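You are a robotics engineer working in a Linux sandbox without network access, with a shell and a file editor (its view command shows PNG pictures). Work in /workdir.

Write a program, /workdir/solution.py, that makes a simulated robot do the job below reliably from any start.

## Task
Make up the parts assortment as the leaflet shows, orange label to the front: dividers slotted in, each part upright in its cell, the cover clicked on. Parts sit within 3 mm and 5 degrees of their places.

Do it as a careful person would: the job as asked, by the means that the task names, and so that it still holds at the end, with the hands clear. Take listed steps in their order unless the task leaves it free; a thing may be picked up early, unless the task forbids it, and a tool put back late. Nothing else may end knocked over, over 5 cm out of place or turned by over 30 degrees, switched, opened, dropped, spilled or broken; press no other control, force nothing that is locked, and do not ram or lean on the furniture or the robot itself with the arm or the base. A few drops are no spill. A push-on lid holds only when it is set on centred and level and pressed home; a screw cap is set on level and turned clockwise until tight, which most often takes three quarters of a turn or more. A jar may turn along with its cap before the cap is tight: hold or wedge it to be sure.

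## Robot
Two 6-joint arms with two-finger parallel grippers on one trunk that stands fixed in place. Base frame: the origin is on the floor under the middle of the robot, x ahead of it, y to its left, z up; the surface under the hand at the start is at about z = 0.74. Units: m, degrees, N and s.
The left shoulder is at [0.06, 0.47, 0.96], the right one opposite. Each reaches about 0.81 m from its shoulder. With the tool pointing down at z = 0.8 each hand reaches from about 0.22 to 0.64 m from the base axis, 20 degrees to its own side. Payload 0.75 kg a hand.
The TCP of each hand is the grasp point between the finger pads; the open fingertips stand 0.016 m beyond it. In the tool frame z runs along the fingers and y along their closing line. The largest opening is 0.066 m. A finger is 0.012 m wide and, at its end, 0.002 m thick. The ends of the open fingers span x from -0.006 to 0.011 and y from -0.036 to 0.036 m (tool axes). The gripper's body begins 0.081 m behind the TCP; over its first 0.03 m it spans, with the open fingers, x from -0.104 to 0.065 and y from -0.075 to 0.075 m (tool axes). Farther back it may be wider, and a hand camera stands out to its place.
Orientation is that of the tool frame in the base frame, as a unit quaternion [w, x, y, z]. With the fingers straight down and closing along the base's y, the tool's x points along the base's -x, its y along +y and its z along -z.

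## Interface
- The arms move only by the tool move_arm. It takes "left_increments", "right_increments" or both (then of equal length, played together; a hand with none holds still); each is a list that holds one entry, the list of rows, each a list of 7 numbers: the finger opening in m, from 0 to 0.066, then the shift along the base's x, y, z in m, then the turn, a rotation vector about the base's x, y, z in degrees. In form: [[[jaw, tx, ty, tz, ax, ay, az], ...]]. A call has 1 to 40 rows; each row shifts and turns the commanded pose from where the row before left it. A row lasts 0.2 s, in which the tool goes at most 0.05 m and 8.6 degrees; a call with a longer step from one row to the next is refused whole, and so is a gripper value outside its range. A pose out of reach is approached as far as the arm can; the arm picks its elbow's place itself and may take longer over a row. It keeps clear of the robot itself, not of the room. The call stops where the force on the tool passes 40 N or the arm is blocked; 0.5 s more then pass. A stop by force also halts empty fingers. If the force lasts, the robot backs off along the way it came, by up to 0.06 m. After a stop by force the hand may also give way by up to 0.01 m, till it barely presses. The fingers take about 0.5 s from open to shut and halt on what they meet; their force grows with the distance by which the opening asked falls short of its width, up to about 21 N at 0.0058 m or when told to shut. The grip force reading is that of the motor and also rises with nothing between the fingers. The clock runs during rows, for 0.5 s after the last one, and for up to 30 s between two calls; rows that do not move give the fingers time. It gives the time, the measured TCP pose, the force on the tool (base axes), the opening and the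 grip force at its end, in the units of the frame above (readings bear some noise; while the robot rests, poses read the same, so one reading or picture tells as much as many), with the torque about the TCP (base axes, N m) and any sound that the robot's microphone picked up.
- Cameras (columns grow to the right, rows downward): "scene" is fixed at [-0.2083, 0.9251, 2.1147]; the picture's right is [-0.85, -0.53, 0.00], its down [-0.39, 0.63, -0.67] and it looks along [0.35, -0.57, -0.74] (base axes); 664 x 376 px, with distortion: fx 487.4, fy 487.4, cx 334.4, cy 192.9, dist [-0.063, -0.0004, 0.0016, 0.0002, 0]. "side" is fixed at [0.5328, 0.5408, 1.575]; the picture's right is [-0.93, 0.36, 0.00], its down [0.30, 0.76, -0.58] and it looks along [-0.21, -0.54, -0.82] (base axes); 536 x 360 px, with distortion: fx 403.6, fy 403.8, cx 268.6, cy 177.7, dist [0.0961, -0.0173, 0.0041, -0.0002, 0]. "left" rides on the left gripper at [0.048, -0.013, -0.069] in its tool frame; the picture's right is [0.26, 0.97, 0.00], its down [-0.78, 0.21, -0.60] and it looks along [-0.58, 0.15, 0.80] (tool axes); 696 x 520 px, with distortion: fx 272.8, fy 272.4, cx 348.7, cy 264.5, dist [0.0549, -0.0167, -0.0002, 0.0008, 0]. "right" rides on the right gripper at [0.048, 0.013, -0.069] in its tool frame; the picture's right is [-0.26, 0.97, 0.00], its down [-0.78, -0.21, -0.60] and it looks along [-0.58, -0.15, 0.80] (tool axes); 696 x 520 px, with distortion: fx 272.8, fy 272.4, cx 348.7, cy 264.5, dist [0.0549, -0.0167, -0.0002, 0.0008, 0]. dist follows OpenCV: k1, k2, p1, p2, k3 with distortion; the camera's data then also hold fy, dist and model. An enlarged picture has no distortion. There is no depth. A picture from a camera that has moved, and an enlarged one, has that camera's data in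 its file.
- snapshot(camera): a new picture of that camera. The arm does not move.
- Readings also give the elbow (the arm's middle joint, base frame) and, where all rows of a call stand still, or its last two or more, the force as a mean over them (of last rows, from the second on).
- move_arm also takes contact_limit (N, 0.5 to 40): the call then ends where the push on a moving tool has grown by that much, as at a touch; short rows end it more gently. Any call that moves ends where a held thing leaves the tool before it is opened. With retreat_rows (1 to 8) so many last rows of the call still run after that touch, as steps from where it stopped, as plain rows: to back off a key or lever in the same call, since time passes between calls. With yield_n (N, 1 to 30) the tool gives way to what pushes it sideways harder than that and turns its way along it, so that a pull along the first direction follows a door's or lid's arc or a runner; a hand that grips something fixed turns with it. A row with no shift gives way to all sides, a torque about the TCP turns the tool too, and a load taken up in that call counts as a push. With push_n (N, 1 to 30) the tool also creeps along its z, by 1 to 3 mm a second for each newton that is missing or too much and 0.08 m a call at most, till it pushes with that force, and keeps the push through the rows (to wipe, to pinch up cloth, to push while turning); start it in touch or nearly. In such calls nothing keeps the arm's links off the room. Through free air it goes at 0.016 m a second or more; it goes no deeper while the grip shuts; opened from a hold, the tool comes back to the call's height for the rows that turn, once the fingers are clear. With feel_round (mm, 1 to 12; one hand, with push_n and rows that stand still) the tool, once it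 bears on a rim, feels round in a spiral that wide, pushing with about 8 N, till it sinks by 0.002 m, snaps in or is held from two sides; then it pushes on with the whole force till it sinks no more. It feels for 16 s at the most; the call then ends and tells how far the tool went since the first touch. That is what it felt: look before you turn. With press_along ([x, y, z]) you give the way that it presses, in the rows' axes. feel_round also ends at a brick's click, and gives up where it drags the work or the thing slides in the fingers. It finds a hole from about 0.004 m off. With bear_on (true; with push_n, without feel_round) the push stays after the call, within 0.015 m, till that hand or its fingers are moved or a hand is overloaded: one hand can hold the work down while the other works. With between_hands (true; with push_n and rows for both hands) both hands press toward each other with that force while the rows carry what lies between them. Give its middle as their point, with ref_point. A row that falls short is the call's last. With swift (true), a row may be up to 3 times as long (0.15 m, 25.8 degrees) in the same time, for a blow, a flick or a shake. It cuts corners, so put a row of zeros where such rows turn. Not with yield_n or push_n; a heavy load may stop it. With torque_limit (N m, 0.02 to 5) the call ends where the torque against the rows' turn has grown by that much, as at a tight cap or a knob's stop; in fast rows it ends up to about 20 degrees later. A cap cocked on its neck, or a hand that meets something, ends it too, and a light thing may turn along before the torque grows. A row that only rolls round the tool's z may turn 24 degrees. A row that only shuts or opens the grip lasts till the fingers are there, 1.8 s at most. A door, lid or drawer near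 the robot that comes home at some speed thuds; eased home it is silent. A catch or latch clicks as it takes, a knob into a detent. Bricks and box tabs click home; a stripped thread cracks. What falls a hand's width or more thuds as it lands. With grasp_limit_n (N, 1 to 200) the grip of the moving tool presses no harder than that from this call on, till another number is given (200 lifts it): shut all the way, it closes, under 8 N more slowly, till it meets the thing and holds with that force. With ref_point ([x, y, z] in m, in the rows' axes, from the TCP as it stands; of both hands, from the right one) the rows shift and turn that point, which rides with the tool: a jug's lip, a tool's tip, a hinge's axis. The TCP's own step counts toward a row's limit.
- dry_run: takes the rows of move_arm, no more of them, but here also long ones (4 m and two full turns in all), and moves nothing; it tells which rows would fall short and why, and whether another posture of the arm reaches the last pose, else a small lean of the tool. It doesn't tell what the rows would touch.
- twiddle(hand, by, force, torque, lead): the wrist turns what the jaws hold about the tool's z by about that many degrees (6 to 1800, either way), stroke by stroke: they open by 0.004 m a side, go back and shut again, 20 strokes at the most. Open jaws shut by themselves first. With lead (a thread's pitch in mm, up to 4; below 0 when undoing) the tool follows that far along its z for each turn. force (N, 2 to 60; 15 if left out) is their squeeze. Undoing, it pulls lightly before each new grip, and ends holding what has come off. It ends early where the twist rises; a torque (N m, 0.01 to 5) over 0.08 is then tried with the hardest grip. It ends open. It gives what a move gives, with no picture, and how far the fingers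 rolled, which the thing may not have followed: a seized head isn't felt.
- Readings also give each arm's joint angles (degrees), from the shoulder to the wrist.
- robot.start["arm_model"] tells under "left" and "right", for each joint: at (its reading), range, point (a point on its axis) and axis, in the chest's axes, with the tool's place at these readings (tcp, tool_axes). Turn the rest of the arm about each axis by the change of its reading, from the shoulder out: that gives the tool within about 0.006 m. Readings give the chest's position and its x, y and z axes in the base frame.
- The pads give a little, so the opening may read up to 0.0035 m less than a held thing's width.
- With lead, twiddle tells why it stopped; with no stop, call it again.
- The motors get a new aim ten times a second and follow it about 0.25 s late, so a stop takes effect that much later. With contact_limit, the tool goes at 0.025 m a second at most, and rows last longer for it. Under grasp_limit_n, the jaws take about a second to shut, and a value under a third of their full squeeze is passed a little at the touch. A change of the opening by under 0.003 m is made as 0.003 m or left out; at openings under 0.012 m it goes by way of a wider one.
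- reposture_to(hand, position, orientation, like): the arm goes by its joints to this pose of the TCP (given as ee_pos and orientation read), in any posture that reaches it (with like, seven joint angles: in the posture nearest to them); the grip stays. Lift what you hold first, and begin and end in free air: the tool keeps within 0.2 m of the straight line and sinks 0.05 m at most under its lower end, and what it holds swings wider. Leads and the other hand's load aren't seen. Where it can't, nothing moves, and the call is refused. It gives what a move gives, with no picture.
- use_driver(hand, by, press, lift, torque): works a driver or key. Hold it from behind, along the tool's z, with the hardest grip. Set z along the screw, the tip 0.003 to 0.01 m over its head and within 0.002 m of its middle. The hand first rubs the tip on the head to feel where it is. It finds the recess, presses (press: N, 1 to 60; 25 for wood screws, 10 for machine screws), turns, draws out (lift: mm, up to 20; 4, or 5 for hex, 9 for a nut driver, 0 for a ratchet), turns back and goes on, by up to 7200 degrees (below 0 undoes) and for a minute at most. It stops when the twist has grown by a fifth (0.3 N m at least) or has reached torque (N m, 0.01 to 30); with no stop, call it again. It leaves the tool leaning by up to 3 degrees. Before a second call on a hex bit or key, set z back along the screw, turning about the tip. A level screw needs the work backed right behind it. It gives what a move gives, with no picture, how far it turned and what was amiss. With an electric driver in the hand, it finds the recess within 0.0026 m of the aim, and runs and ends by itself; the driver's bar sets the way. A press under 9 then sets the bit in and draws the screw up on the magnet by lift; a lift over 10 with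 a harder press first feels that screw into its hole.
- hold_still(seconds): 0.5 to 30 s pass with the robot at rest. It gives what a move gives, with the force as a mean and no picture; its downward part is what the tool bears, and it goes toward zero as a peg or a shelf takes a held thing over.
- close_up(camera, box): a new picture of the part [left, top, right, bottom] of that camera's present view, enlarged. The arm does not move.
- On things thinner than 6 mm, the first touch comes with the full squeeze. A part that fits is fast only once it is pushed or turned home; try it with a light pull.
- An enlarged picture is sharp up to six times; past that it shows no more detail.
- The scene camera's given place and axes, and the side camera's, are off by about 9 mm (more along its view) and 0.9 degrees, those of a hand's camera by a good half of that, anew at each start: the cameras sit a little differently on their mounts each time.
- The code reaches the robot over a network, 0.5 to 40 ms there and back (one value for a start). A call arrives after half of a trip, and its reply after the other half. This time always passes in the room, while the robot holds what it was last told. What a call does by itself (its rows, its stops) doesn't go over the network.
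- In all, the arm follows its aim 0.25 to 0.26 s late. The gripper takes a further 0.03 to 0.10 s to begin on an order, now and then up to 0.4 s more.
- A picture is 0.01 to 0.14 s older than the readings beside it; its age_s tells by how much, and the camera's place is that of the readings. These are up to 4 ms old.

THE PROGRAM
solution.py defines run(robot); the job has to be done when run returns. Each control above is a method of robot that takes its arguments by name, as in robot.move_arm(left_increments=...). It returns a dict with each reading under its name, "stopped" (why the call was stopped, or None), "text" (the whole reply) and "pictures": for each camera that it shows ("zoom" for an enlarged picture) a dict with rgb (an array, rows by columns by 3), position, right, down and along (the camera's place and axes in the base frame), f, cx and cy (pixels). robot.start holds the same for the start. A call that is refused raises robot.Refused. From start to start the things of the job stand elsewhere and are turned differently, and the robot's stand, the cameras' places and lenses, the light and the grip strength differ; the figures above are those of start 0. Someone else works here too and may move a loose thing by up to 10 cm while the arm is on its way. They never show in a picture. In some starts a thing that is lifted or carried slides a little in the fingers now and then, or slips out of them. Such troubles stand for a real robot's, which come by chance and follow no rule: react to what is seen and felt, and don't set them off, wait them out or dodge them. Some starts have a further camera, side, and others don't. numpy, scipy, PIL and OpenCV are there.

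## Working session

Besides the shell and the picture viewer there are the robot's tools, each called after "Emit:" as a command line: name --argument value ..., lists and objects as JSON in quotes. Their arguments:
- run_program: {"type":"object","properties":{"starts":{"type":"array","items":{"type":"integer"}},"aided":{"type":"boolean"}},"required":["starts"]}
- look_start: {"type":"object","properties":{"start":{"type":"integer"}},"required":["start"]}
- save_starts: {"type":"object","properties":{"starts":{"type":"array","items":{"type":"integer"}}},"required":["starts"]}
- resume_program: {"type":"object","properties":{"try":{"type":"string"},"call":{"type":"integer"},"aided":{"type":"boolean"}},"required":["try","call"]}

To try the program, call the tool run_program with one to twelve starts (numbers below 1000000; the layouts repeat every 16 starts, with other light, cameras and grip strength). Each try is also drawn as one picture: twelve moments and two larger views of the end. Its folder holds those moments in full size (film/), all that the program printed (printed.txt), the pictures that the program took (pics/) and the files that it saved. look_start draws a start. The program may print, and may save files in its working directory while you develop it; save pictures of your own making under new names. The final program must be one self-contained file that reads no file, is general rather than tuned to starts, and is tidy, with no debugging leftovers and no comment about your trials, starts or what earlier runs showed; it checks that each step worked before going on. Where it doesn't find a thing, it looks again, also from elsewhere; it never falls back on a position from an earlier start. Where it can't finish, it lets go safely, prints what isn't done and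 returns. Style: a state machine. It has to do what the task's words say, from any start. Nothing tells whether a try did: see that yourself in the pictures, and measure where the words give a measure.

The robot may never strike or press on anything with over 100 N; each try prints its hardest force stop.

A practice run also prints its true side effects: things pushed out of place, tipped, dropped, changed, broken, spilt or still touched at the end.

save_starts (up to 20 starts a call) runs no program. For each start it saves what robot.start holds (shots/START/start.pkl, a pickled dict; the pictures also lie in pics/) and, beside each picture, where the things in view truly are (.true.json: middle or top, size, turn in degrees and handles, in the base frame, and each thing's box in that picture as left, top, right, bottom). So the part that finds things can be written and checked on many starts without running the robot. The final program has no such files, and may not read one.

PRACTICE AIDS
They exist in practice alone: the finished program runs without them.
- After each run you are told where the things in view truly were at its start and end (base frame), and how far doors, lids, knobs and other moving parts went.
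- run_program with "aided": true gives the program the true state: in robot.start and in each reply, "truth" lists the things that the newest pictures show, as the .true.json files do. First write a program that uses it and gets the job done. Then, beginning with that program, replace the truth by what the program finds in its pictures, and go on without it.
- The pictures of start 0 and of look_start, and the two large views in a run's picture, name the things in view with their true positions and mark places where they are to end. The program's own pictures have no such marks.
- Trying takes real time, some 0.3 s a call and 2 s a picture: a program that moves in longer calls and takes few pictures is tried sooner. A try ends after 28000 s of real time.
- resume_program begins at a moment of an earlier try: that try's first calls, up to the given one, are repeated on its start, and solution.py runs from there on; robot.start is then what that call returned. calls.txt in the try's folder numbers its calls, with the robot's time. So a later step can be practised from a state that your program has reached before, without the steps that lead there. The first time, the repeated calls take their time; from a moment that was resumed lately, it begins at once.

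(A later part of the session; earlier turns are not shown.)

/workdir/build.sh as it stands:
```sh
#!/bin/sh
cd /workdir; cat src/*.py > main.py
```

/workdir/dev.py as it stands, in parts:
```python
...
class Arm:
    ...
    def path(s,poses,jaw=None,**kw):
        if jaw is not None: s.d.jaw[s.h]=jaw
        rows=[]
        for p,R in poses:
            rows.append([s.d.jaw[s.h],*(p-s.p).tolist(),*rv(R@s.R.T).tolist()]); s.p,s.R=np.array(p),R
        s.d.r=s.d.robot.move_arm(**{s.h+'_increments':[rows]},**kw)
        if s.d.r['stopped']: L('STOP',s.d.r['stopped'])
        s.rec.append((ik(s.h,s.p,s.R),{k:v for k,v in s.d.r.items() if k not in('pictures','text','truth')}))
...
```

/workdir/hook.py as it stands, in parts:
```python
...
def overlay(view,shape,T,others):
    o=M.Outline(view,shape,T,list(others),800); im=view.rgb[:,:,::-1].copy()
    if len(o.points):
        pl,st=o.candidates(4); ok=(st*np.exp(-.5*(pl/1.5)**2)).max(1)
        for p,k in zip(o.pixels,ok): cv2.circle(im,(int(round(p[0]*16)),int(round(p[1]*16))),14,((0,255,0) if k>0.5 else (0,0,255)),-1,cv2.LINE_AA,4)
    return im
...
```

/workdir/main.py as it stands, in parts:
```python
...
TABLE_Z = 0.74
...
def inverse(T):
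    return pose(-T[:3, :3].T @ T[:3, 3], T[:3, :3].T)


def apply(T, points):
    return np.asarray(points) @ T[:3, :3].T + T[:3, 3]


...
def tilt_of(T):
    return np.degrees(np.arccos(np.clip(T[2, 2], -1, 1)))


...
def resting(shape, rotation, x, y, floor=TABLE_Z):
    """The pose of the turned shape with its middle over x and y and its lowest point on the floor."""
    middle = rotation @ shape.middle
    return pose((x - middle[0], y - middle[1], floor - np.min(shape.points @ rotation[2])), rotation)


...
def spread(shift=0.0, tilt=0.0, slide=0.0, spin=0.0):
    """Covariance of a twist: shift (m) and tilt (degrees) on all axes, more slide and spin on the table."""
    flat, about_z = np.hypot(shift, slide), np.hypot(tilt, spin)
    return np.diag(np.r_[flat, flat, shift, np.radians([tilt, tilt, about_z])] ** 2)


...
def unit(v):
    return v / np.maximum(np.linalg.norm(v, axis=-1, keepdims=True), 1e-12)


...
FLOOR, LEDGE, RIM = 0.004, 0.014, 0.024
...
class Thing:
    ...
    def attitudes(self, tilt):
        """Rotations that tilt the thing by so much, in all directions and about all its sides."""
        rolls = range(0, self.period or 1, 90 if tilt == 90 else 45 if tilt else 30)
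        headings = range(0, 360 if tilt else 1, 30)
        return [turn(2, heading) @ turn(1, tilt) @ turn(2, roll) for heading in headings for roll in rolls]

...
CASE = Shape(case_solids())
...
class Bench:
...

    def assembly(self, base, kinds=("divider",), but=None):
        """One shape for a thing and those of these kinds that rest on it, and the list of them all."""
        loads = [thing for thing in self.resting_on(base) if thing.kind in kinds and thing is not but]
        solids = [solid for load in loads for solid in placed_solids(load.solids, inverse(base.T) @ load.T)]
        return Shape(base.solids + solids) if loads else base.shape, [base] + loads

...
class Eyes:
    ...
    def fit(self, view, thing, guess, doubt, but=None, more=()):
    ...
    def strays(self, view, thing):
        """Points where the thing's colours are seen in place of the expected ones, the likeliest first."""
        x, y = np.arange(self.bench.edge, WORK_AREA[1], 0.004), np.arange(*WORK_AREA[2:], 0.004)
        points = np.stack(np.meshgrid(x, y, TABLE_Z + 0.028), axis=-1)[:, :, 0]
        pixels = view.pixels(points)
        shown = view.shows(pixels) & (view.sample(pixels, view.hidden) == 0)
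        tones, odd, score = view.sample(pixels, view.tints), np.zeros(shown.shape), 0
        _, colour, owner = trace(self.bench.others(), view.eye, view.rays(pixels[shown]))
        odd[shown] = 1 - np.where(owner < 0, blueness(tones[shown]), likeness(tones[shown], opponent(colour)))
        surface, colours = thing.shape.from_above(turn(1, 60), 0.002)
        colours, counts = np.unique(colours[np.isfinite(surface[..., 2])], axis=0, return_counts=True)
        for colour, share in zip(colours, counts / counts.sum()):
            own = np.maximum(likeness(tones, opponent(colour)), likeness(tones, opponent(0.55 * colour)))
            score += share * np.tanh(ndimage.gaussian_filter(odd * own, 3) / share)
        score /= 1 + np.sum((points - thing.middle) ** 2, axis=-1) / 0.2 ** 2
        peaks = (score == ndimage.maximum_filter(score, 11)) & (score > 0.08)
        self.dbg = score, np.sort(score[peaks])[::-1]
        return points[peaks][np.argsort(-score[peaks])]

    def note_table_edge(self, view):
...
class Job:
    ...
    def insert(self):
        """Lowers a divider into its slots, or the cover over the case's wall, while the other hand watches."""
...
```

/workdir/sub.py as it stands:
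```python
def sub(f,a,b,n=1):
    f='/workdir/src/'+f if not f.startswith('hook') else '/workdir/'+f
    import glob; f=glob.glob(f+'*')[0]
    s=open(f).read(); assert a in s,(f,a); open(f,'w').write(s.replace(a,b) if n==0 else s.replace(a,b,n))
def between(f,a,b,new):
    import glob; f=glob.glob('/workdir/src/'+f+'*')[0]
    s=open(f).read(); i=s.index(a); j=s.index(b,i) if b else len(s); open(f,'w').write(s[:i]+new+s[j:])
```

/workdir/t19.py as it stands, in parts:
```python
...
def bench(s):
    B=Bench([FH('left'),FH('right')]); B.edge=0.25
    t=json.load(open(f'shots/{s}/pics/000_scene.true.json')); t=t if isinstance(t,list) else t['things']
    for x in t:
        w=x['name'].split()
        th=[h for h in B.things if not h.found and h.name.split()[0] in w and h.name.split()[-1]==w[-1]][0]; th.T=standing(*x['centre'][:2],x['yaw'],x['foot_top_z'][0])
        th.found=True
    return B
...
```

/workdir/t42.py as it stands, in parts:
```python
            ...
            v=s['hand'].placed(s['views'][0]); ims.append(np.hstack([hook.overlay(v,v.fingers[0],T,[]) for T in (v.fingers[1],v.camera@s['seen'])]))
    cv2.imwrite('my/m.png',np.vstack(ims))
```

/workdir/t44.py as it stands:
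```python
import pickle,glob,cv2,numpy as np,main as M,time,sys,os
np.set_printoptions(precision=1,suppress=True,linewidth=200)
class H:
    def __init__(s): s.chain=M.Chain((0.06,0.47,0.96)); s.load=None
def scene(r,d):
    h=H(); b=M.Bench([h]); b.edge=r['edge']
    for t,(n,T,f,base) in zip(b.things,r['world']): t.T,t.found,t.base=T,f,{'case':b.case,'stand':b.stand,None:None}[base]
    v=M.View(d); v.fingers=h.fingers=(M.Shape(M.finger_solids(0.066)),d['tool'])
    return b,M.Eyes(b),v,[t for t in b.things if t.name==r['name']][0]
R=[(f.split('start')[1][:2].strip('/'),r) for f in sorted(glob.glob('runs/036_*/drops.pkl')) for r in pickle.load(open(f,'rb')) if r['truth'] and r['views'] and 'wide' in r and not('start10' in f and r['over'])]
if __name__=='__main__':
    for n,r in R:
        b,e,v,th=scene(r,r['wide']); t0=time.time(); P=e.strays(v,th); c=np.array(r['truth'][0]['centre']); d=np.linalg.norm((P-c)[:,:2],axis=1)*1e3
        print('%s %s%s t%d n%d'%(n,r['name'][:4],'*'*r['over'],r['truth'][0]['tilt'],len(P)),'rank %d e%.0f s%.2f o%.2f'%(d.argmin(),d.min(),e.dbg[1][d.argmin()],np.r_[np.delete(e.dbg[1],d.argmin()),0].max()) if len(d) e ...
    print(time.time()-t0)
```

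```bash
cd /workdir && cat > p6.py <<'E'
from sub import *
sub('70','''        peaks = (score == ndimage.maximum_filter(score, 11)) & (score > 0.08)
        self.dbg = score, np.sort(score[peaks])[::-1]
        return points[peaks][np.argsort(-score[peaks])]
''','''        peaks = (score == ndimage.maximum_filter(score, 11)) & (score > 0.22)
        return points[peaks][np.argsort(-score[peaks])][:3]

    def lying_fit(self, view, thing, point):
        """The best fit of a part that may lie any way round the point, on the table or in the case."""
        floors = (FLOOR, RIM) if self.bench.over_case(point) else (0,)
        fits, ray = [], unit(point - view.eye)
        for tilts in ((0, 90), (30, 60, 125)):
            for tilt, floor in itertools.product(tilts, floors):
                doubt = spread(0.002, 0.4, 0.005, 10) if not tilt else spread(0.003 if tilt == 90 else 0.006, 10, 0.005)
                for rotation in thing.attitudes(tilt) if floor < RIM or not tilt % 90 else ():
                    height = apply(resting(thing.shape, rotation, 0, 0, TABLE_Z + floor), thing.shape.middle)[2]
                    guess = resting(thing.shape, rotation, *(point + ray * (height - point[2]) / ray[2])[:2], TABLE_Z + floor)
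                    fits.append(self.fit(view, thing, guess, doubt))
            best = max(fits, key=lambda fit: fit.score * fit.colour ** 0.5)
            self.dbg = fits
            if best.score > 0.75:
                break
        return best
''')
sub('60','''    def assembly(self''','''    def over_case(self, point):
        return np.all(np.abs(apply(inverse(self.case.T), point)[:2]) < CASE.high[:2] + 0.005)

    def assembly(self''')
E
python3 p6.py; sh build.sh; cat > t45.py <<'E'
from t44 import *
os.chdir('/tmp'); sys.path.insert(0,'/workdir'); import hook; os.chdir('/workdir')
from multiprocessing import Pool
def one(k):
    n,r=R[k]; w,z=r['views'][0]; b,e,v,th=scene(r,w); t0=time.time(); c=np.array(r['truth'][0]['centre']); P=e.strays(v,th); p=P[np.linalg.norm(P-c,axis=1).argmin()] if len(P) else c
    b,e,v,th=scene(r,z); f=e.lying_fit(v,th,p); tt=r['truth'][0]['tilt']
    q=lambda g:g.score*g.colour**.5
    other=max([g for g in e.dbg if g.T[:3,2]@f.T[:3,2]<0.85],key=q)
    im=cv2.resize(hook.overlay(v,f.shape,f.T,f.others)[60:460,148:548],(200,200),interpolation=cv2.INTER_AREA); cv2.putText(im,'%d %s t%d/%.0f'%(k,r['name'][:4],tt,M.tilt_of(f.T)),(2,14),0,0.45,(0,255,255))
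    return '%d %s%s t%d/%.0f e%.2f c%.2f z%.0f (2nd t%.0f e%.2f c%.2f) %.0fs%s'%(k,r['name'][:4],'*'*r['over'],tt,M.tilt_of(f.T),f.score,f.colour,1e3*(M.apply(f.T,f.shape.middle)[2]-c[2]),M.tilt_of(other.T),other.score,other.colour,time.time()-t0,' WRONG' if abs(tt-M.tilt_of(f.T))>8 else ''),im
if __name__=='__main__':
    ks=[int(a) for a in sys.argv[1:]] or range(len(R))
    with Pool(2) as p: out=p.map(one,ks,1)
    print(' | '.join(o[0] for o in out)); ims=[o[1] for o in out]
    while len(ims)%7: ims.append(ims[0]*0)
    cv2.imwrite('my/m.png',np.vstack([np.hstack(ims[i:i+7]) for i in range(0,len(ims),7)]))
E
OMP_NUM_THREADS=1 python3 t45.py
```

```text
0 copp t0/1 e0.95 c0.47 z-6 (2nd t53 e0.63 c0.29) 4s | 1 silv t90/112 e0.42 c0.54 z29 (2nd t65 e0.31 c0.60) 47s WRONG | 2 gold t0/0 e0.94 c0.47 z-5 (2nd t90 e0.80 c0.45) 12s | 3 blac t97/97 e0.77 c0.63 z-5 (2nd t90 e0.36 c0.59) 3s | 4 crea t0/0 e0.85 c0.84 z-3 (2nd t116 e0.41 c0.68) 2s | 5 red  t0/1 e0.90 c0.74 z-4 (2nd t96 e0.26 c0.60) 4s | 6 copp t0/1 e0.92 c0.82 z0 (2nd t52 e0.64 c0.56) 3s | 7 gold* t0/0 e0.92 c0.62 z-1 (2nd t89 e0.78 c0.56) 30s | 8 gree t87/88 e0.66 c0.62 z0 (2nd t38 e0.33 c0.41) 13s | 9 blac t0/0 e0.78 c0.72 z1 (2nd t52 e0.46 c0.48) 3s | 10 silv t0/0 e0.91 c0.67 z0 (2nd t51 e0.63 c0.67) 8s | 11 pink t0/0 e0.93 c0.68 z1 (2nd t51 e0.41 c0.45) 6s | 12 copp t0/0 e0.95 c0.47 z1 (2nd t53 e0.65 c0.31) 4s | 13 gree* t87/85 e0.57 c0.63 z-10 (2nd t97 e0.50 c0.37) 20s | 14 silv t90/90 e0.33 c0.39 z-1 (2nd t34 e0.20 c0.56) 45s | 15 pink* t90/89 e0.92 c0.63 z-0 (2nd t89 e0.69 c0.61) 15s | 16 blac t97/97 e0.84 c0.63 z2 (2nd t105 e0.37 c0.63) 3s | 17 crea t0/0 e0.87 c0.72 z1 (2nd t114 e0.42 c0.71) 2s | 18 yell* t32/32 e0.69 c0.52 z-3 (2nd t68 e0.67 c0.38) 56s | 19 red  t0/1 e0.86 c0.79 z1 (2nd t96 e0.24 c0.65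) 3s | 20 copp t0/0 e0.92 c0.71 z-1 (2nd t62 e0.56 c0.49) 3s | 21 gree* t0/26 e0.65 c0.68 z6 (2nd t13 e0.55 c0.66) 18s WRONG | 22 silv t90/90 e0.37 c0.37 z-2 (2nd t22 e0.20 c0.56) 50s | 23 gold t0/0 e0.94 c0.50 z0 (2nd t90 e0.81 c0.44) 11s | 24 pink* t81/81 e0.93 c0.74 z1 (2nd t99 e0.80 c0.73) 14s | 25 blac t97/98 e0.87 c0.59 z1 (2nd t88 e0.39 c0.55) 3s | 26 crea t0/0 e0.85 c0.81 z1 (2nd t117 e0.37 c0.63) 3s | 27 yell* t0/0 e0.79 c0.72 z-3 (2nd t86 e0.60 c0.61) 17s | 28 red  t90/90 e0.74 c0.65 z-1 (2nd t90 e0.64 c0.52) 12s | 29 copp t0/0 e0.81 c0.50 z-1 (2nd t52 e0.63 c0.34) 4s | 30 gree* t0/26 e0.62 c0.66 z3 (2nd t15 e0.54 c0.66) 20s WRONG | 31 silv t90/105 e0.32 c0.48 z18 (2nd t91 e0.31 c0.43) 48s WRONG | 32 gold t0/0 e0.92 c0.52 z1 (2nd t90 e0.80 c0.50) 12s | 33 pink* t90/90 e0.92 c0.69 z0 (2nd t85 e0.78 c0.64) 15s | 34 blac t0/0 e0.76 c0.70 z0 (2nd t90 e0.37 c0.42) 3s | 35 crea t0/1 e0.86 c0.87 z1 (2nd t113 e0.39 c0.76) 2s | 36 yell* t0/0 e0.81 c0.60 z-3 (2nd t102 e0.48 c0.56) 18s | 37 red  t90/89 e0.71 c0.66 z0 (2nd t91 e0.59 c0.54) 15s | 38 copp t0/0 e0.94 c0.56 z2 (2nd t85 e0.36 c0.37) 4s | 39 gold* t0/0 e0.93 c0.66 z-1 (2nd t89 e0.79 c0.51) 32s | 40 gree t87/88 e0.66 c0.60 z0 (2nd t37 e0.37 c0.41) 13s | 41 blac t0/0 e0.77 c0.76 z1 (2nd t102 e0.41 c0.46) 3s | 42 crea* t137/137 e0.79 c0.95 z1 (2nd t39 e0.50 c0.89) 13s | 43 silv t90/112 e0.34 c0.57 z20 (2nd t90 e0.40 c0.39) 44s WRONG | 44 pink t90/90 e0.86 c0.53 z4 (2nd t89 e0.78 c0.53) 7s
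```

```bash
cd /workdir && cat > t46.py <<'E'
from t45 import *
ims=[]
for k in (1,14,22,31,43,21,30,13):
    n,r=R[k]; ims.append(r['views'][0][1]['rgb'][90:430,178:518,::-1])
cv2.imwrite('my/m.png',np.vstack([np.hstack(ims[:4]),np.hstack(ims[4:])]))
for k in (21,30):
    n,r=R[k]; w,z=r['views'][0]; b,e,v,th=scene(r,z); c=np.array(r['truth'][0]['centre']); e.lying_fit(v,th,c)
    print([('%.2f %.2f'%(f.score,f.colour),hook.ps(f.T)) for f in e.dbg[:2]])
E
python3 t46.py
```

```text
[('0.58 0.70', '(296.2 5.6 2.8 y-1.9 t0.2)'), ('0.31 0.51', '(292.2 12.8 24.9 y3.0 t0.1)')]
[('0.53 0.67', '(343.1 -0.6 3.3 y-1.3 t0.2)'), ('0.28 0.51', '(336.8 1.5 28.5 y2.2 t0.3)')]
```

View /workdir/my/m.png

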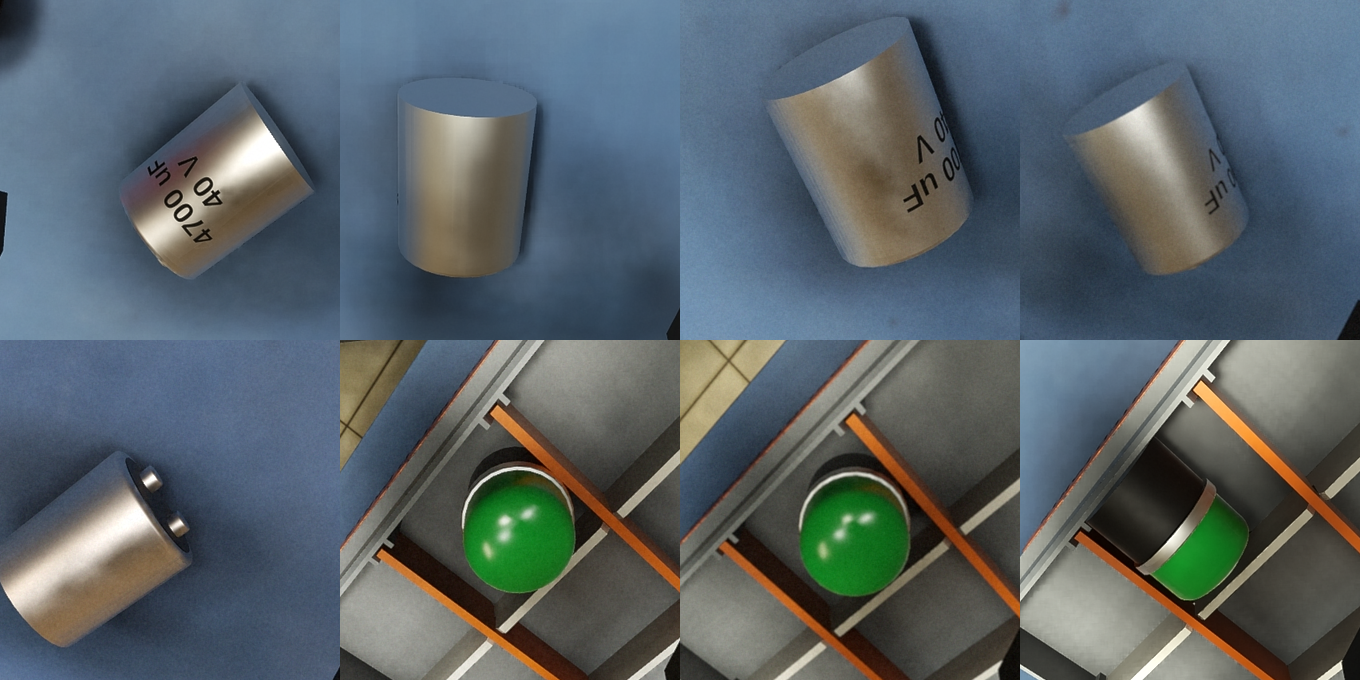

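```bash
cd /workdir && wc -l src/*.py && cat src/60_bench.py
```

```text
   248 src/10_geometry.py
   182 src/20_models.py
   228 src/30_vision.py
    78 src/35_search.py
   110 src/40_arm.py
   231 src/50_hand.py
   209 src/60_bench.py
   193 src/70_eyes.py
   414 src/80_job.py
  1893 total


# ---------------------------------------------------------------------------------------------- bench

Plan = collections.namedtuple("Plan", "cost hand thing grip width goal")
FRONT = -90  # the case's yaw with its label towards the robot
WORST = 30  # the cost of the most awkward plan that is still tried


class Bench:
    """What is known of the table and the things on it, and the planning of grips and ways."""

    def __init__(self, hands):
        self.hands, self.steps, self.case = hands, leaflet(), empty_case()
        self.stand, self.cover = Thing("stand", "stand", STAND, 360), self.steps[-1]
        self.things = [self.case, self.stand] + self.steps
        self.edge = None
        for thing, groove in zip(self.steps, GROOVES):
            thing.T, thing.base = self.stand.T @ groove, self.stand

    @property
    def free_hands(self):
        return [hand for hand in self.hands if not hand.load]

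    @property
    def todo(self):
        return [thing for thing in self.steps if not thing.seated]

    def known(self, *but):
        return [thing for thing in self.things if thing.found and thing not in but]

    def resting_on(self, base):
        return [thing for thing in self.things if thing.base is base]

    def relocate(self, thing, T):
        """Notes a new pose of a thing, and of all that rests on it."""
        for load in self.resting_on(thing):
            load.T, load.found = T @ inverse(thing.T) @ load.T, True
        thing.T, thing.found = T, True

    def seat(self, thing, like):
        """The thing's place in the case, turned as much like this pose as it may be."""
        return min(self.case.T @ thing.seat @ thing.turns, key=lambda T: abs(wrap(yaw_of(T) - yaw_of(like))))

    def in_cell(self, thing):
        """Whether a part stands upright in its own cell."""
        return thing.base is self.case and distance(thing.T, self.case.T @ thing.seat) < 0.012 and tilt_of(thing.T) < 4

    def over_case(self, point):
        return np.all(np.abs(apply(inverse(self.case.T), point)[:2]) < CASE.high[:2] + 0.005)

    def assembly(self, base, kinds=("divider",), but=None):
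        """One shape for a thing and those of these kinds that rest on it, and the list of them all."""
        loads = [thing for thing in self.resting_on(base) if thing.kind in kinds and thing is not but]
        solids = [solid for load in loads for solid in placed_solids(load.solids, inverse(base.T) @ load.T)]
        return Shape(base.solids + solids) if loads else base.shape, [base] + loads

    def others(self, *but):
        """All that can hide something in a picture."""
        return [(thing.opaque, thing.T) for thing in self.known(*but)] + [hand.fingers for hand in self.hands] + [(DECK, pose())]

    def cloud(self, *but):
        return np.concatenate([apply(thing.T, thing.shape.cloud) for thing in self.known(*but)])

    def top(self, thing):
        return apply(thing.T, thing.shape.points)[:, 2].max()

    def height_between(self, A, B, reach, *but):
        """The top of the highest thing within reach of the way from A to B."""
        way = np.linspace(A[:2, 3], B[:2, 3], 20)
        floor = DECK.high[2] + 0.015 if way[:, 0].min() < DECK.high[0] + reach - 0.05 else TABLE_Z
        return max([floor] + [self.top(thing) for thing in self.known(*but)
                                if np.linalg.norm(way - thing.middle[:2], axis=1).min() < reach + thing.shape.radius])

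    @staticmethod
    def gap(tool, opening, cloud):
        """How far the gripper stays from the cloud, the robot's own deck and, but for its fingertips, the table."""
        gripper = gripper_shape(round(min(opening, OPEN), 3))
        near = cloud[np.abs(cloud - tool[:3, 3]).max(axis=1) < 0.16]
        x, _, z = apply(tool, gripper.points).T
        above = z - TABLE_Z + np.where(gripper.points[:, 2] > 0, 0.004, -0.005)
        return min(above.min(), np.maximum(x - DECK.high[0], z - DECK.high[2]).min() - 0.012, gripper.clearance(apply(inverse(tool), near)).min(initial=1.0))

    def crowding(self, tool, opening, cloud):
        gap = self.gap(tool, opening, cloud)
        return (max(0.009 - gap, 0) / 0.005) ** 2 if gap > 0.001 else np.inf

    def plan(self, thing, goal, start=None, turning=True):
        """The best hand and grip for taking a thing from its place to the goal, or None."""
        start, cloud, best = thing.T if start is None else start, self.cloud(thing), None
        cloud = cloud[np.min([np.linalg.norm(cloud - T[:3, 3], axis=1) for T in (start, goal)], axis=0) < 0.2]
        grips, widths, grip_costs = thing.grips_at(start)
        goals, known = goal @ thing.turns[:None if turning else 1], {}

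        def crowding(tool, opening):
            key = tuple(tool[:3].round(4).ravel() + 0.0)
            if key not in known:
                known[key] = self.crowding(tool, opening, cloud)
            return known[key]

        for hand in self.free_hands:
            takes, puts = start @ grips, goals[:, None] @ grips
            costs = hand.effort(takes) + hand.effort(puts) + grip_costs
            for turned, grip in zip(*np.unravel_index(np.argsort(costs, axis=None), costs.shape)):
                cost, width = costs[turned, grip], widths[grip]
                if cost >= (best.cost if best else WORST):
                    break
                cost += crowding(takes[grip], width + 0.01)
                cost += crowding(puts[turned, grip], width + 0.006) if np.isfinite(cost) else 0
                if cost < (best.cost if best else WORST):
                    best = Plan(cost, hand, thing, grips[grip], width, goals[turned])
        return best

    def plan_shift(self, thing):
        """A plan for shifting a part within its cell, by the grip that set it there if that is still free."""
        last = thing.placing._replace(goal=self.seat(thing, thing.T))
        gap = self.gap(thing.T @ last.grip, last.width + 0.01, self.cloud(thing))
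        return last if gap > 0.002 else self.plan(thing, last.goal, turning=False) or (last if gap > 0 else None)

    def plan_held(self, hand, goal):
        """The best way to turn the thing in a hand for setting it down at the goal, or None."""
        thing, goals, cloud = hand.load, goal @ hand.load.turns, self.cloud(hand.load)
        tools = goals @ inverse(hand.hold)
        costs = [effort + self.crowding(tool, hand.width + 0.007, cloud) if np.isfinite(effort) else np.inf
                 for tool, effort in zip(tools, hand.effort(tools, least=0))]
        return Plan(min(costs), hand, thing, inverse(hand.hold), hand.width, goals[np.argmin(costs)]) if np.isfinite(min(costs)) else None

    def plan_down(self, hand):
        """The best way to set the thing in a hand down on a free spot, or None."""
        for spot in self.free_spots(hand.load, []):
            plans = [self.plan_held(hand, standing(*spot, yaw)) for yaw in range(0, hand.load.period or 1, 30)]
            if any(plans):
                return min(filter(None, plans), key=lambda plan: plan.cost)
        return None

    def free_spots(self, thing, avoid):
        """Free places on the table, away from the poses of the case in `avoid`, handiest first."""
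        cloud = cKDTree(np.concatenate([self.cloud(thing)[:, :2]] + [apply(T, CASE.cloud[::8])[:, :2] for T in avoid]))
        spots = np.array(list(itertools.product(np.arange(self.edge + 0.06, 0.58, 0.02), np.arange(-0.46, 0.47, 0.02))))
        room = cloud.query(spots)[0] - thing.shape.radius
        reach = np.linalg.norm(spots - self.hands[0].chain.shoulder[:2], axis=1)
        costs = np.abs(reach - 0.4) / 0.1 + np.maximum(0.05 - room, 0) / 0.015 + np.linalg.norm(spots - thing.middle[:2], axis=1) / 0.4
        return [spots[k] for k in np.argsort(costs) if room[k] > 0.02]

    def plan_aside(self, thing, avoid, then=None):
        """The best plan for setting a thing down on a free spot, from where it can go on to the pose `then`."""
        plans, hands = [], [hand for hand in self.free_hands if np.isfinite(hand.effort(thing.T @ thing.grips)).any()]
        spots = (spot for spot in self.free_spots(thing, avoid)
                 if any(np.isfinite(hand.effort(standing(*spot) @ thing.grips)).any() for hand in hands))
        for spot in itertools.islice(spots, 20 if self.plan(thing, thing.T, turning=False) else 0):
            for yaw in range(0, thing.period or 1, 45):
                first = self.plan(thing, standing(*spot, yaw))
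                second = first and (self.plan(thing, then, start=first.goal) if then is not None else first._replace(cost=0))
                plans += [first._replace(cost=first.cost + second.cost)] if second else []
            if plans and (min(plan.cost for plan in plans) < 2.5 or len(plans) > 12):
                break
        return min(plans, key=lambda plan: plan.cost, default=None)

    def strain(self, case, things):
        """How hard it is to put each of the things into the case at this pose, with the hand that is next to it."""
        costs = []
        for thing in things:
            hand = self.hands[0] if thing.kind == "part" else min(self.hands, key=lambda hand: abs(hand.chain.shoulder[1] - thing.T[1, 3]))
            costs.append(min(8.0, np.min(hand.effort(case @ thing.seat @ thing.grips) + thing.costs)))
        return np.array(costs)

    def route(self, things):
        """The poses by which the case best slides to a place for working on the things, and the parts in its way."""
        start, load = self.case.T, self.resting_on(self.case)
        parts = [thing for thing in self.known(*load) if thing.kind == "part"]
        fixed = self.cloud(self.case, *parts, *load)[::3]
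        points = np.concatenate([[thing.middle for thing in parts] + [np.zeros(3)], fixed[np.abs(fixed[:, 1]) < 0.35]])
        spin = wrap(FRONT - yaw_of(start))
        share = np.linspace(0, 1, 31)
        early, late = np.minimum(2 * share, 1), np.maximum(2 * share - 1, 0)
        routes = []
        for x, y in itertools.product(max(self.edge + 0.095, 0.335) + np.arange(0, 0.09, 0.02), np.arange(-0.06, 0.09, 0.015)):
            strains = self.strain(standing(x, y, FRONT), things)
            for angle in (spin, spin - 360 * np.sign(spin))[:1 + (abs(spin) > 140)]:
                for slid, turned in ((share, share), (early, late), (late, early))[:1 + 2 * (abs(spin) > 15)]:
                    path = [standing(*(start[:2, 3] + a * ((x, y) - start[:2, 3])), yaw_of(start) + b * angle) for a, b in zip(slid, turned)]
                    gaps = np.array([np.linalg.norm(np.maximum(np.abs(apply(inverse(T), points)[:, :2]) - CASE.high[:2], 0), axis=1)
                                     for T in path])
                    blocked = gaps[1:].min(axis=0) < np.minimum(np.r_[[0.036] * len(parts), [0.012] * (len(points) - len(parts))], gaps[0] - 0.001)
                    blocked[:len(parts)] |= gaps[-1, :len(parts)] < 0.03
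                    cost = 3 * strains[0] + strains.sum() + 2 * blocked[:len(parts)].sum() + abs(angle) / 90 + (slid is not share)
                    if not blocked[len(parts):].any():
                        routes.append((cost, path, list(itertools.compress(parts, blocked))))
        return min(routes, key=lambda route: route[0], default=(0, None, None))[1:]

    def stroke(self, path):
        """The hand and grip that drag the case farthest along the path, and how far that is."""
        case, best = self.case, None
        load = self.resting_on(case)
        inside = np.concatenate([apply(thing.T, thing.shape.cloud) for thing in load] + [np.zeros((1, 3))])
        outside = self.cloud(case, *load)
        for hand in self.free_hands:
            tools = np.array(path)[:, None] @ case.grips
            efforts = hand.effort(tools)
            counts = np.cumprod(np.isfinite(efforts), axis=0).sum(axis=0)
            for grip in np.argsort(-counts):
                count = counts[grip]
                if count < 4 or best and -count / 4 > best[0].cost:
                    break
                cost = efforts[:count, grip].max() + 1.5 * case.costs[grip] + self.crowding(tools[0, grip], 0.012, inside) - count / 4
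                cost += max(self.crowding(tool, 0.016, outside) for tool in tools[:count:3, grip]) if np.isfinite(cost) else 0
                if cost < (best[0].cost if best else np.inf):
                    best = Plan(cost, hand, case, case.grips[grip], case.widths[grip], path[count - 1]), path[:count]
        return best or (None, None)
```

```bash
cd /workdir && cat src/70_eyes.py
```

```text
# ----------------------------------------------------------------------------------------------- eyes

WORK_AREA = (0.18, 0.82, -0.54, 0.58)
LOOKOUTS = [(0.29, 0.10, 1.0, -25), (0.28, 0.36, 1.0, -15), (0.5, 0.22, 0.98, -15), (0.42, 0.08, 0.94, -50),
            (0.52, 0.42, 0.95, -15), (0.36, 0.24, 0.93, 10), (0.33, 0.42, 0.92, -60)]
HOME = LOOKOUTS[1]
SIDES = [(0.3, 0), (0.25, -50), (0.18, -25), (0.17, 0), (0.2, 25), (0.27, 50), (0.33, -25), (0.33, 25)]  # to calibrate from


def lookout(hand, spot):
    """The tool pose for one of the lookouts, which are written for the left hand."""
    x, y, z, yaw = spot
    side = np.sign(hand.chain.shoulder[1])
    return pose((x, side * y, z), tool_axes(side * yaw, 0))


class Eyes:
    """Finds and measures things with the hand cameras, and keeps the bench up to date."""

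    def __init__(self, bench):
        self.bench = bench

    def vantage(self, hand, target, away, yaw=None, above=15, least_pitch=0):
        """A pose from which the hand sees the target, looking towards yaw or else outward; None if out of reach."""
        yaw = hand.bearing(target) if yaw is None else yaw
        poses = (hand.facing(target, away, yaw, pitch, above) for pitch in range(least_pitch, 50, 3))
        return next((T for T in poses if hand.margin(T) > 8 and T[2, 3] > TABLE_Z + 0.1), None)

    def best_vantage(self, target, away):
        """The hand that readily sees the target from steeply above, and its pose for that; None if there is none."""
        def trouble(choice):
            hand, T, back = choice
            return 10 * bool(hand.load) + distance(hand.tool, T) / 0.15 - tilt_of(T) / 10 + back / 0.02

        choices = [(hand, self.vantage(hand, target, away + back), back) for hand in self.bench.hands for back in (0, 0.01, 0.025, 0.05)]
        choices = [choice for choice in choices if choice[1] is not None]
        return min(choices, key=trouble)[:2] if choices else None

    def fit(self, view, thing, guess, doubt, but=None, more=()):
        shape, members = self.bench.assembly(thing, but=but)
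        others = self.bench.others(*members)
        fit = Fit([view, *more], shape, guess, doubt, others)
        fit.colour, fit.visible = colour_match(view, shape, fit.T, others)
        veiled = thing.kind == "case" and distance(self.bench.cover.T, guess) < 0.05
        least = 0.42 if veiled or thing.base is self.bench.case else {"divider": 0.45, "part": 0.5}.get(thing.kind, 0.55)
        fit.good = fit.score > 0.68 or fit.score > least and fit.colour > 0.22
        return fit

    def close_view(self, hand, thing, T, margin=0.012):
        return hand.picture(apply(T, block(*np.ravel([thing.opaque.low - margin, thing.opaque.high + margin], order="F"))))

    def measure(self, hand, thing, slide=0.004, spin=2.0, but=None):
        """Measures a thing again near its known place. Returns whether it is there."""
        if thing.kind in ("case", "stand"):
            view = hand.picture()
        else:
            view = self.close_view(hand, thing, thing.T)
        doubt = spread(0.0008, 0.6, slide, spin) if thing.base else spread(0.002, 0.4, slide, spin)
        if thing.kind == "divider" and thing.base is self.bench.case:
            doubt = spread_in(thing.T, (0.0004, 0.001, 0.0015), (1, 1, 0.4))
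        if thing.kind == "part" and thing.base and tilt_of(thing.T) < 3:
            doubt = spread(0.0003, 0.3, slide, spin)
        guess = thing.T if thing.base or tilt_of(thing.T) > 3 else standing(*thing.T[:2, 3], yaw_of(thing.T))
        fit = self.fit(view, thing, guess, doubt * (1, 1, 1, 1, 1, 1 if thing.period else 1e-3), but)
        if fit.good:
            self.bench.relocate(thing, fit.T)
        return fit.good

    def look_at(self, hand, thing, **doubts):
        """Measures a thing and what it rests on, and looks round for it if it has been moved."""
        for target, options in [(thing.base, dict(but=thing))] * bool(thing.base) + [(thing, doubts)]:
            if not self.measure(hand, target, **options):
                target.found = False
                return False
        return True

    def side_view(self, helper):
        """The other hand's picture of the case, with its camera placed so that the case is where it is known to be."""
        case = self.bench.case
        view = self.close_view(helper, case, lifted(case.T, 0.015), margin=0.02)
        fit = self.fit(view, case, case.T, spread(0.003, 0.5))
        view.camera = case.T @ inverse(fit.T) @ view.camera
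        return [view] if fit.good else []

    def measure_load(self, hand, side_views=()):
        """Measures how the thing lies in the fingers. Returns whether it is seen there."""
        thing, tool = hand.load, hand.tool
        views = [*side_views, self.close_view(hand, thing, tool @ hand.hold)]

        def fit_round(turned, slip, swing):
            guess, lever = tool @ pose(PAD, turn(1, turned)) @ pose(-PAD) @ hand.hold, np.eye(6)
            lever[:3, 3:] = np.cross(np.eye(3), guess[:3, 3] - apply(tool, PAD)).T
            doubt = spread_in(tool, (slip, 0.0004, slip), (0.6, swing, swing if thing.kind == "part" else 0.6))
            return self.fit(views[0], thing, guess, lever @ doubt @ lever.T, more=views[1:])

        def evidence(fit):
            return (fit.score - 0.3) * fit.points

        fit = fit_round(0, 0.0015, 1.5)
        for turned in (0, 25, -25, 50, -50):
            if not turned or not fit.good:
                slipped = fit_round(turned, 0.006, 10)
                fit = slipped if slipped.good and evidence(slipped) > (1.3 if turned else 1.1) * evidence(fit) else fit
        fit.good |= fit.score > 0.35 and near(0.002, 0.002)(twist_between(tool @ hand.hold, fit.T))
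        if fit.good:
            thing.T, hand.hold = fit.T, inverse(tool) @ fit.T
        return fit.good

    def hints(self, view, thing):
        """The likeliest poses of a thing by its colours, each with a score."""
        shape = self.bench.assembly(thing, ("divider", "part"))[0]
        attitudes = [standing(0, 0, yaw) for yaw in range(0, thing.period or 1, 30 if thing.kind == "part" else 15)]
        solid, judge, power = (thing.opaque, haziness, 2) if thing.kind == "cover" else (shape, likeness, 0.5)
        found = [(score * colour_match(view, shape, T, [view.fingers], judge)[0] ** power, T)
                 for score, T in suggestions(view, solid, attitudes, WORK_AREA, most=8)]
        return sorted((pair for pair in found if pair[0] > 0.18), key=lambda pair: -pair[0])[:3]

    def scan(self, hand, things):
        """Looks for things from where the hand is."""
        view = hand.picture()
        hints = [(score + (thing.kind in ("case", "stand")), thing, T) for thing in things for score, T in self.hints(view, thing)]
        for _, thing, T in sorted(hints, key=lambda hint: -hint[0]):
            middle = apply(T, thing.shape.middle)
            taken = any(other.shape.clearance(apply(inverse(other.T), [np.r_[middle[:2], other.middle[2]]]))[0] < 0.008
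                        or np.linalg.norm(other.middle - middle) < 0.8 * other.shape.radius
                        for other in self.bench.known(*self.bench.resting_on(thing)))
            if not thing.found and not taken:
                self.confirm(hand, thing, T)

    def confirm(self, hand, thing, hint):
        """Takes a close look at a place where the thing's colours were seen."""
        view = self.close_view(hand, thing, hint, margin=0.025)
        yaws = {"part": range(0, thing.period or 1, 30), "case": (0, 90)}.get(thing.kind, (0,))
        doubt = spread(0.002, 0.4, 0.005 if thing.kind == "part" else 0.008, 10 if thing.kind == "part" else 6)
        fit = max((self.fit(view, thing, hint @ standing(0, 0, yaw, 0), doubt) for yaw in yaws), key=lambda fit: fit.score)
        least = {"part": (0.55, 0.38), "cover": (0.68, 0.55)}.get(thing.kind, (0.62, 0.38))
        if fit.visible > (0.15 if thing.kind == "cover" else 0.55) and fit.score > least[0] and fit.score * fit.colour > least[1] and (
                thing.kind != "cover" or distance(fit.T, hint) < 0.016):
            turns = fit.T @ thing.turns if thing.kind == "case" else [fit.T]
            self.bench.relocate(thing, min(turns, key=lambda T: abs(wrap(yaw_of(T) - yaw_of(thing.T)))))

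    def strays(self, view, thing):
        """Points where the thing's colours are seen in place of the expected ones, the likeliest first."""
        x, y = np.arange(self.bench.edge, WORK_AREA[1], 0.004), np.arange(*WORK_AREA[2:], 0.004)
        points = np.stack(np.meshgrid(x, y, TABLE_Z + 0.028), axis=-1)[:, :, 0]
        pixels = view.pixels(points)
        shown = view.shows(pixels) & (view.sample(pixels, view.hidden) == 0)
        tones, odd, score = view.sample(pixels, view.tints), np.zeros(shown.shape), 0
        _, colour, owner = trace(self.bench.others(), view.eye, view.rays(pixels[shown]))
        odd[shown] = 1 - np.where(owner < 0, blueness(tones[shown]), likeness(tones[shown], opponent(colour)))
        surface, colours = thing.shape.from_above(turn(1, 60), 0.002)
        colours, counts = np.unique(colours[np.isfinite(surface[..., 2])], axis=0, return_counts=True)
        for colour, share in zip(colours, counts / counts.sum()):
            own = np.maximum(likeness(tones, opponent(colour)), likeness(tones, opponent(0.55 * colour)))
            score += share * np.tanh(ndimage.gaussian_filter(odd * own, 3) / share)
        score /= 1 + np.sum((points - thing.middle) ** 2, axis=-1) / 0.2 ** 2
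        peaks = (score == ndimage.maximum_filter(score, 11)) & (score > 0.22)
        return points[peaks][np.argsort(-score[peaks])][:3]

    def lying_fit(self, view, thing, point):
        """The best fit of a part that may lie any way round the point, on the table or in the case."""
        floors = (FLOOR, RIM) if self.bench.over_case(point) else (0,)
        fits, ray = [], unit(point - view.eye)
        for tilts in ((0, 90), (30, 60, 125)):
            for tilt, floor in itertools.product(tilts, floors):
                doubt = spread(0.002, 0.4, 0.005, 10) if not tilt else spread(0.003 if tilt == 90 else 0.006, 10, 0.005)
                for rotation in thing.attitudes(tilt) if floor < RIM or not tilt % 90 else ():
                    height = apply(resting(thing.shape, rotation, 0, 0, TABLE_Z + floor), thing.shape.middle)[2]
                    guess = resting(thing.shape, rotation, *(point + ray * (height - point[2]) / ray[2])[:2], TABLE_Z + floor)
                    fits.append(self.fit(view, thing, guess, doubt))
            best = max(fits, key=lambda fit: fit.score * fit.colour ** 0.5)
            self.dbg = fits
            if best.score > 0.75:
                break
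        return best

    def note_table_edge(self, view):
        """Notes the nearest x at which the table is seen."""
        x = np.arange(0.12, 0.5, 0.004)
        pixels = view.pixels(np.stack(np.meshgrid(x, np.arange(-0.2, 0.2, 0.01), TABLE_Z), axis=-1)[:, :, 0])
        blue = blueness(view.sample(pixels, view.tints)) * view.shows(pixels) * (view.sample(pixels, view.hidden) == 0)
        edge = x[np.argmax(np.r_[blue.mean(axis=0)[:-1] > 0.4, True])]
        self.bench.edge = min(edge, self.bench.edge or edge)

    def label_shows(self, hand, case):
        """Whether the label is seen where it would be with the case at this pose; None if that is hidden."""
        view = hand.picture(apply(case, LABEL.points))
        others = self.bench.others()
        T = case @ pose((0, -0.0005, 0))
        match, visible = colour_match(view, LABEL, T, others, lambda tones, _: np.clip(tones[:, 1] / 0.2 - 0.5, 0, 1))
        return None if visible < 0.4 or 0.15 < match < 0.35 else match > 0.25
```

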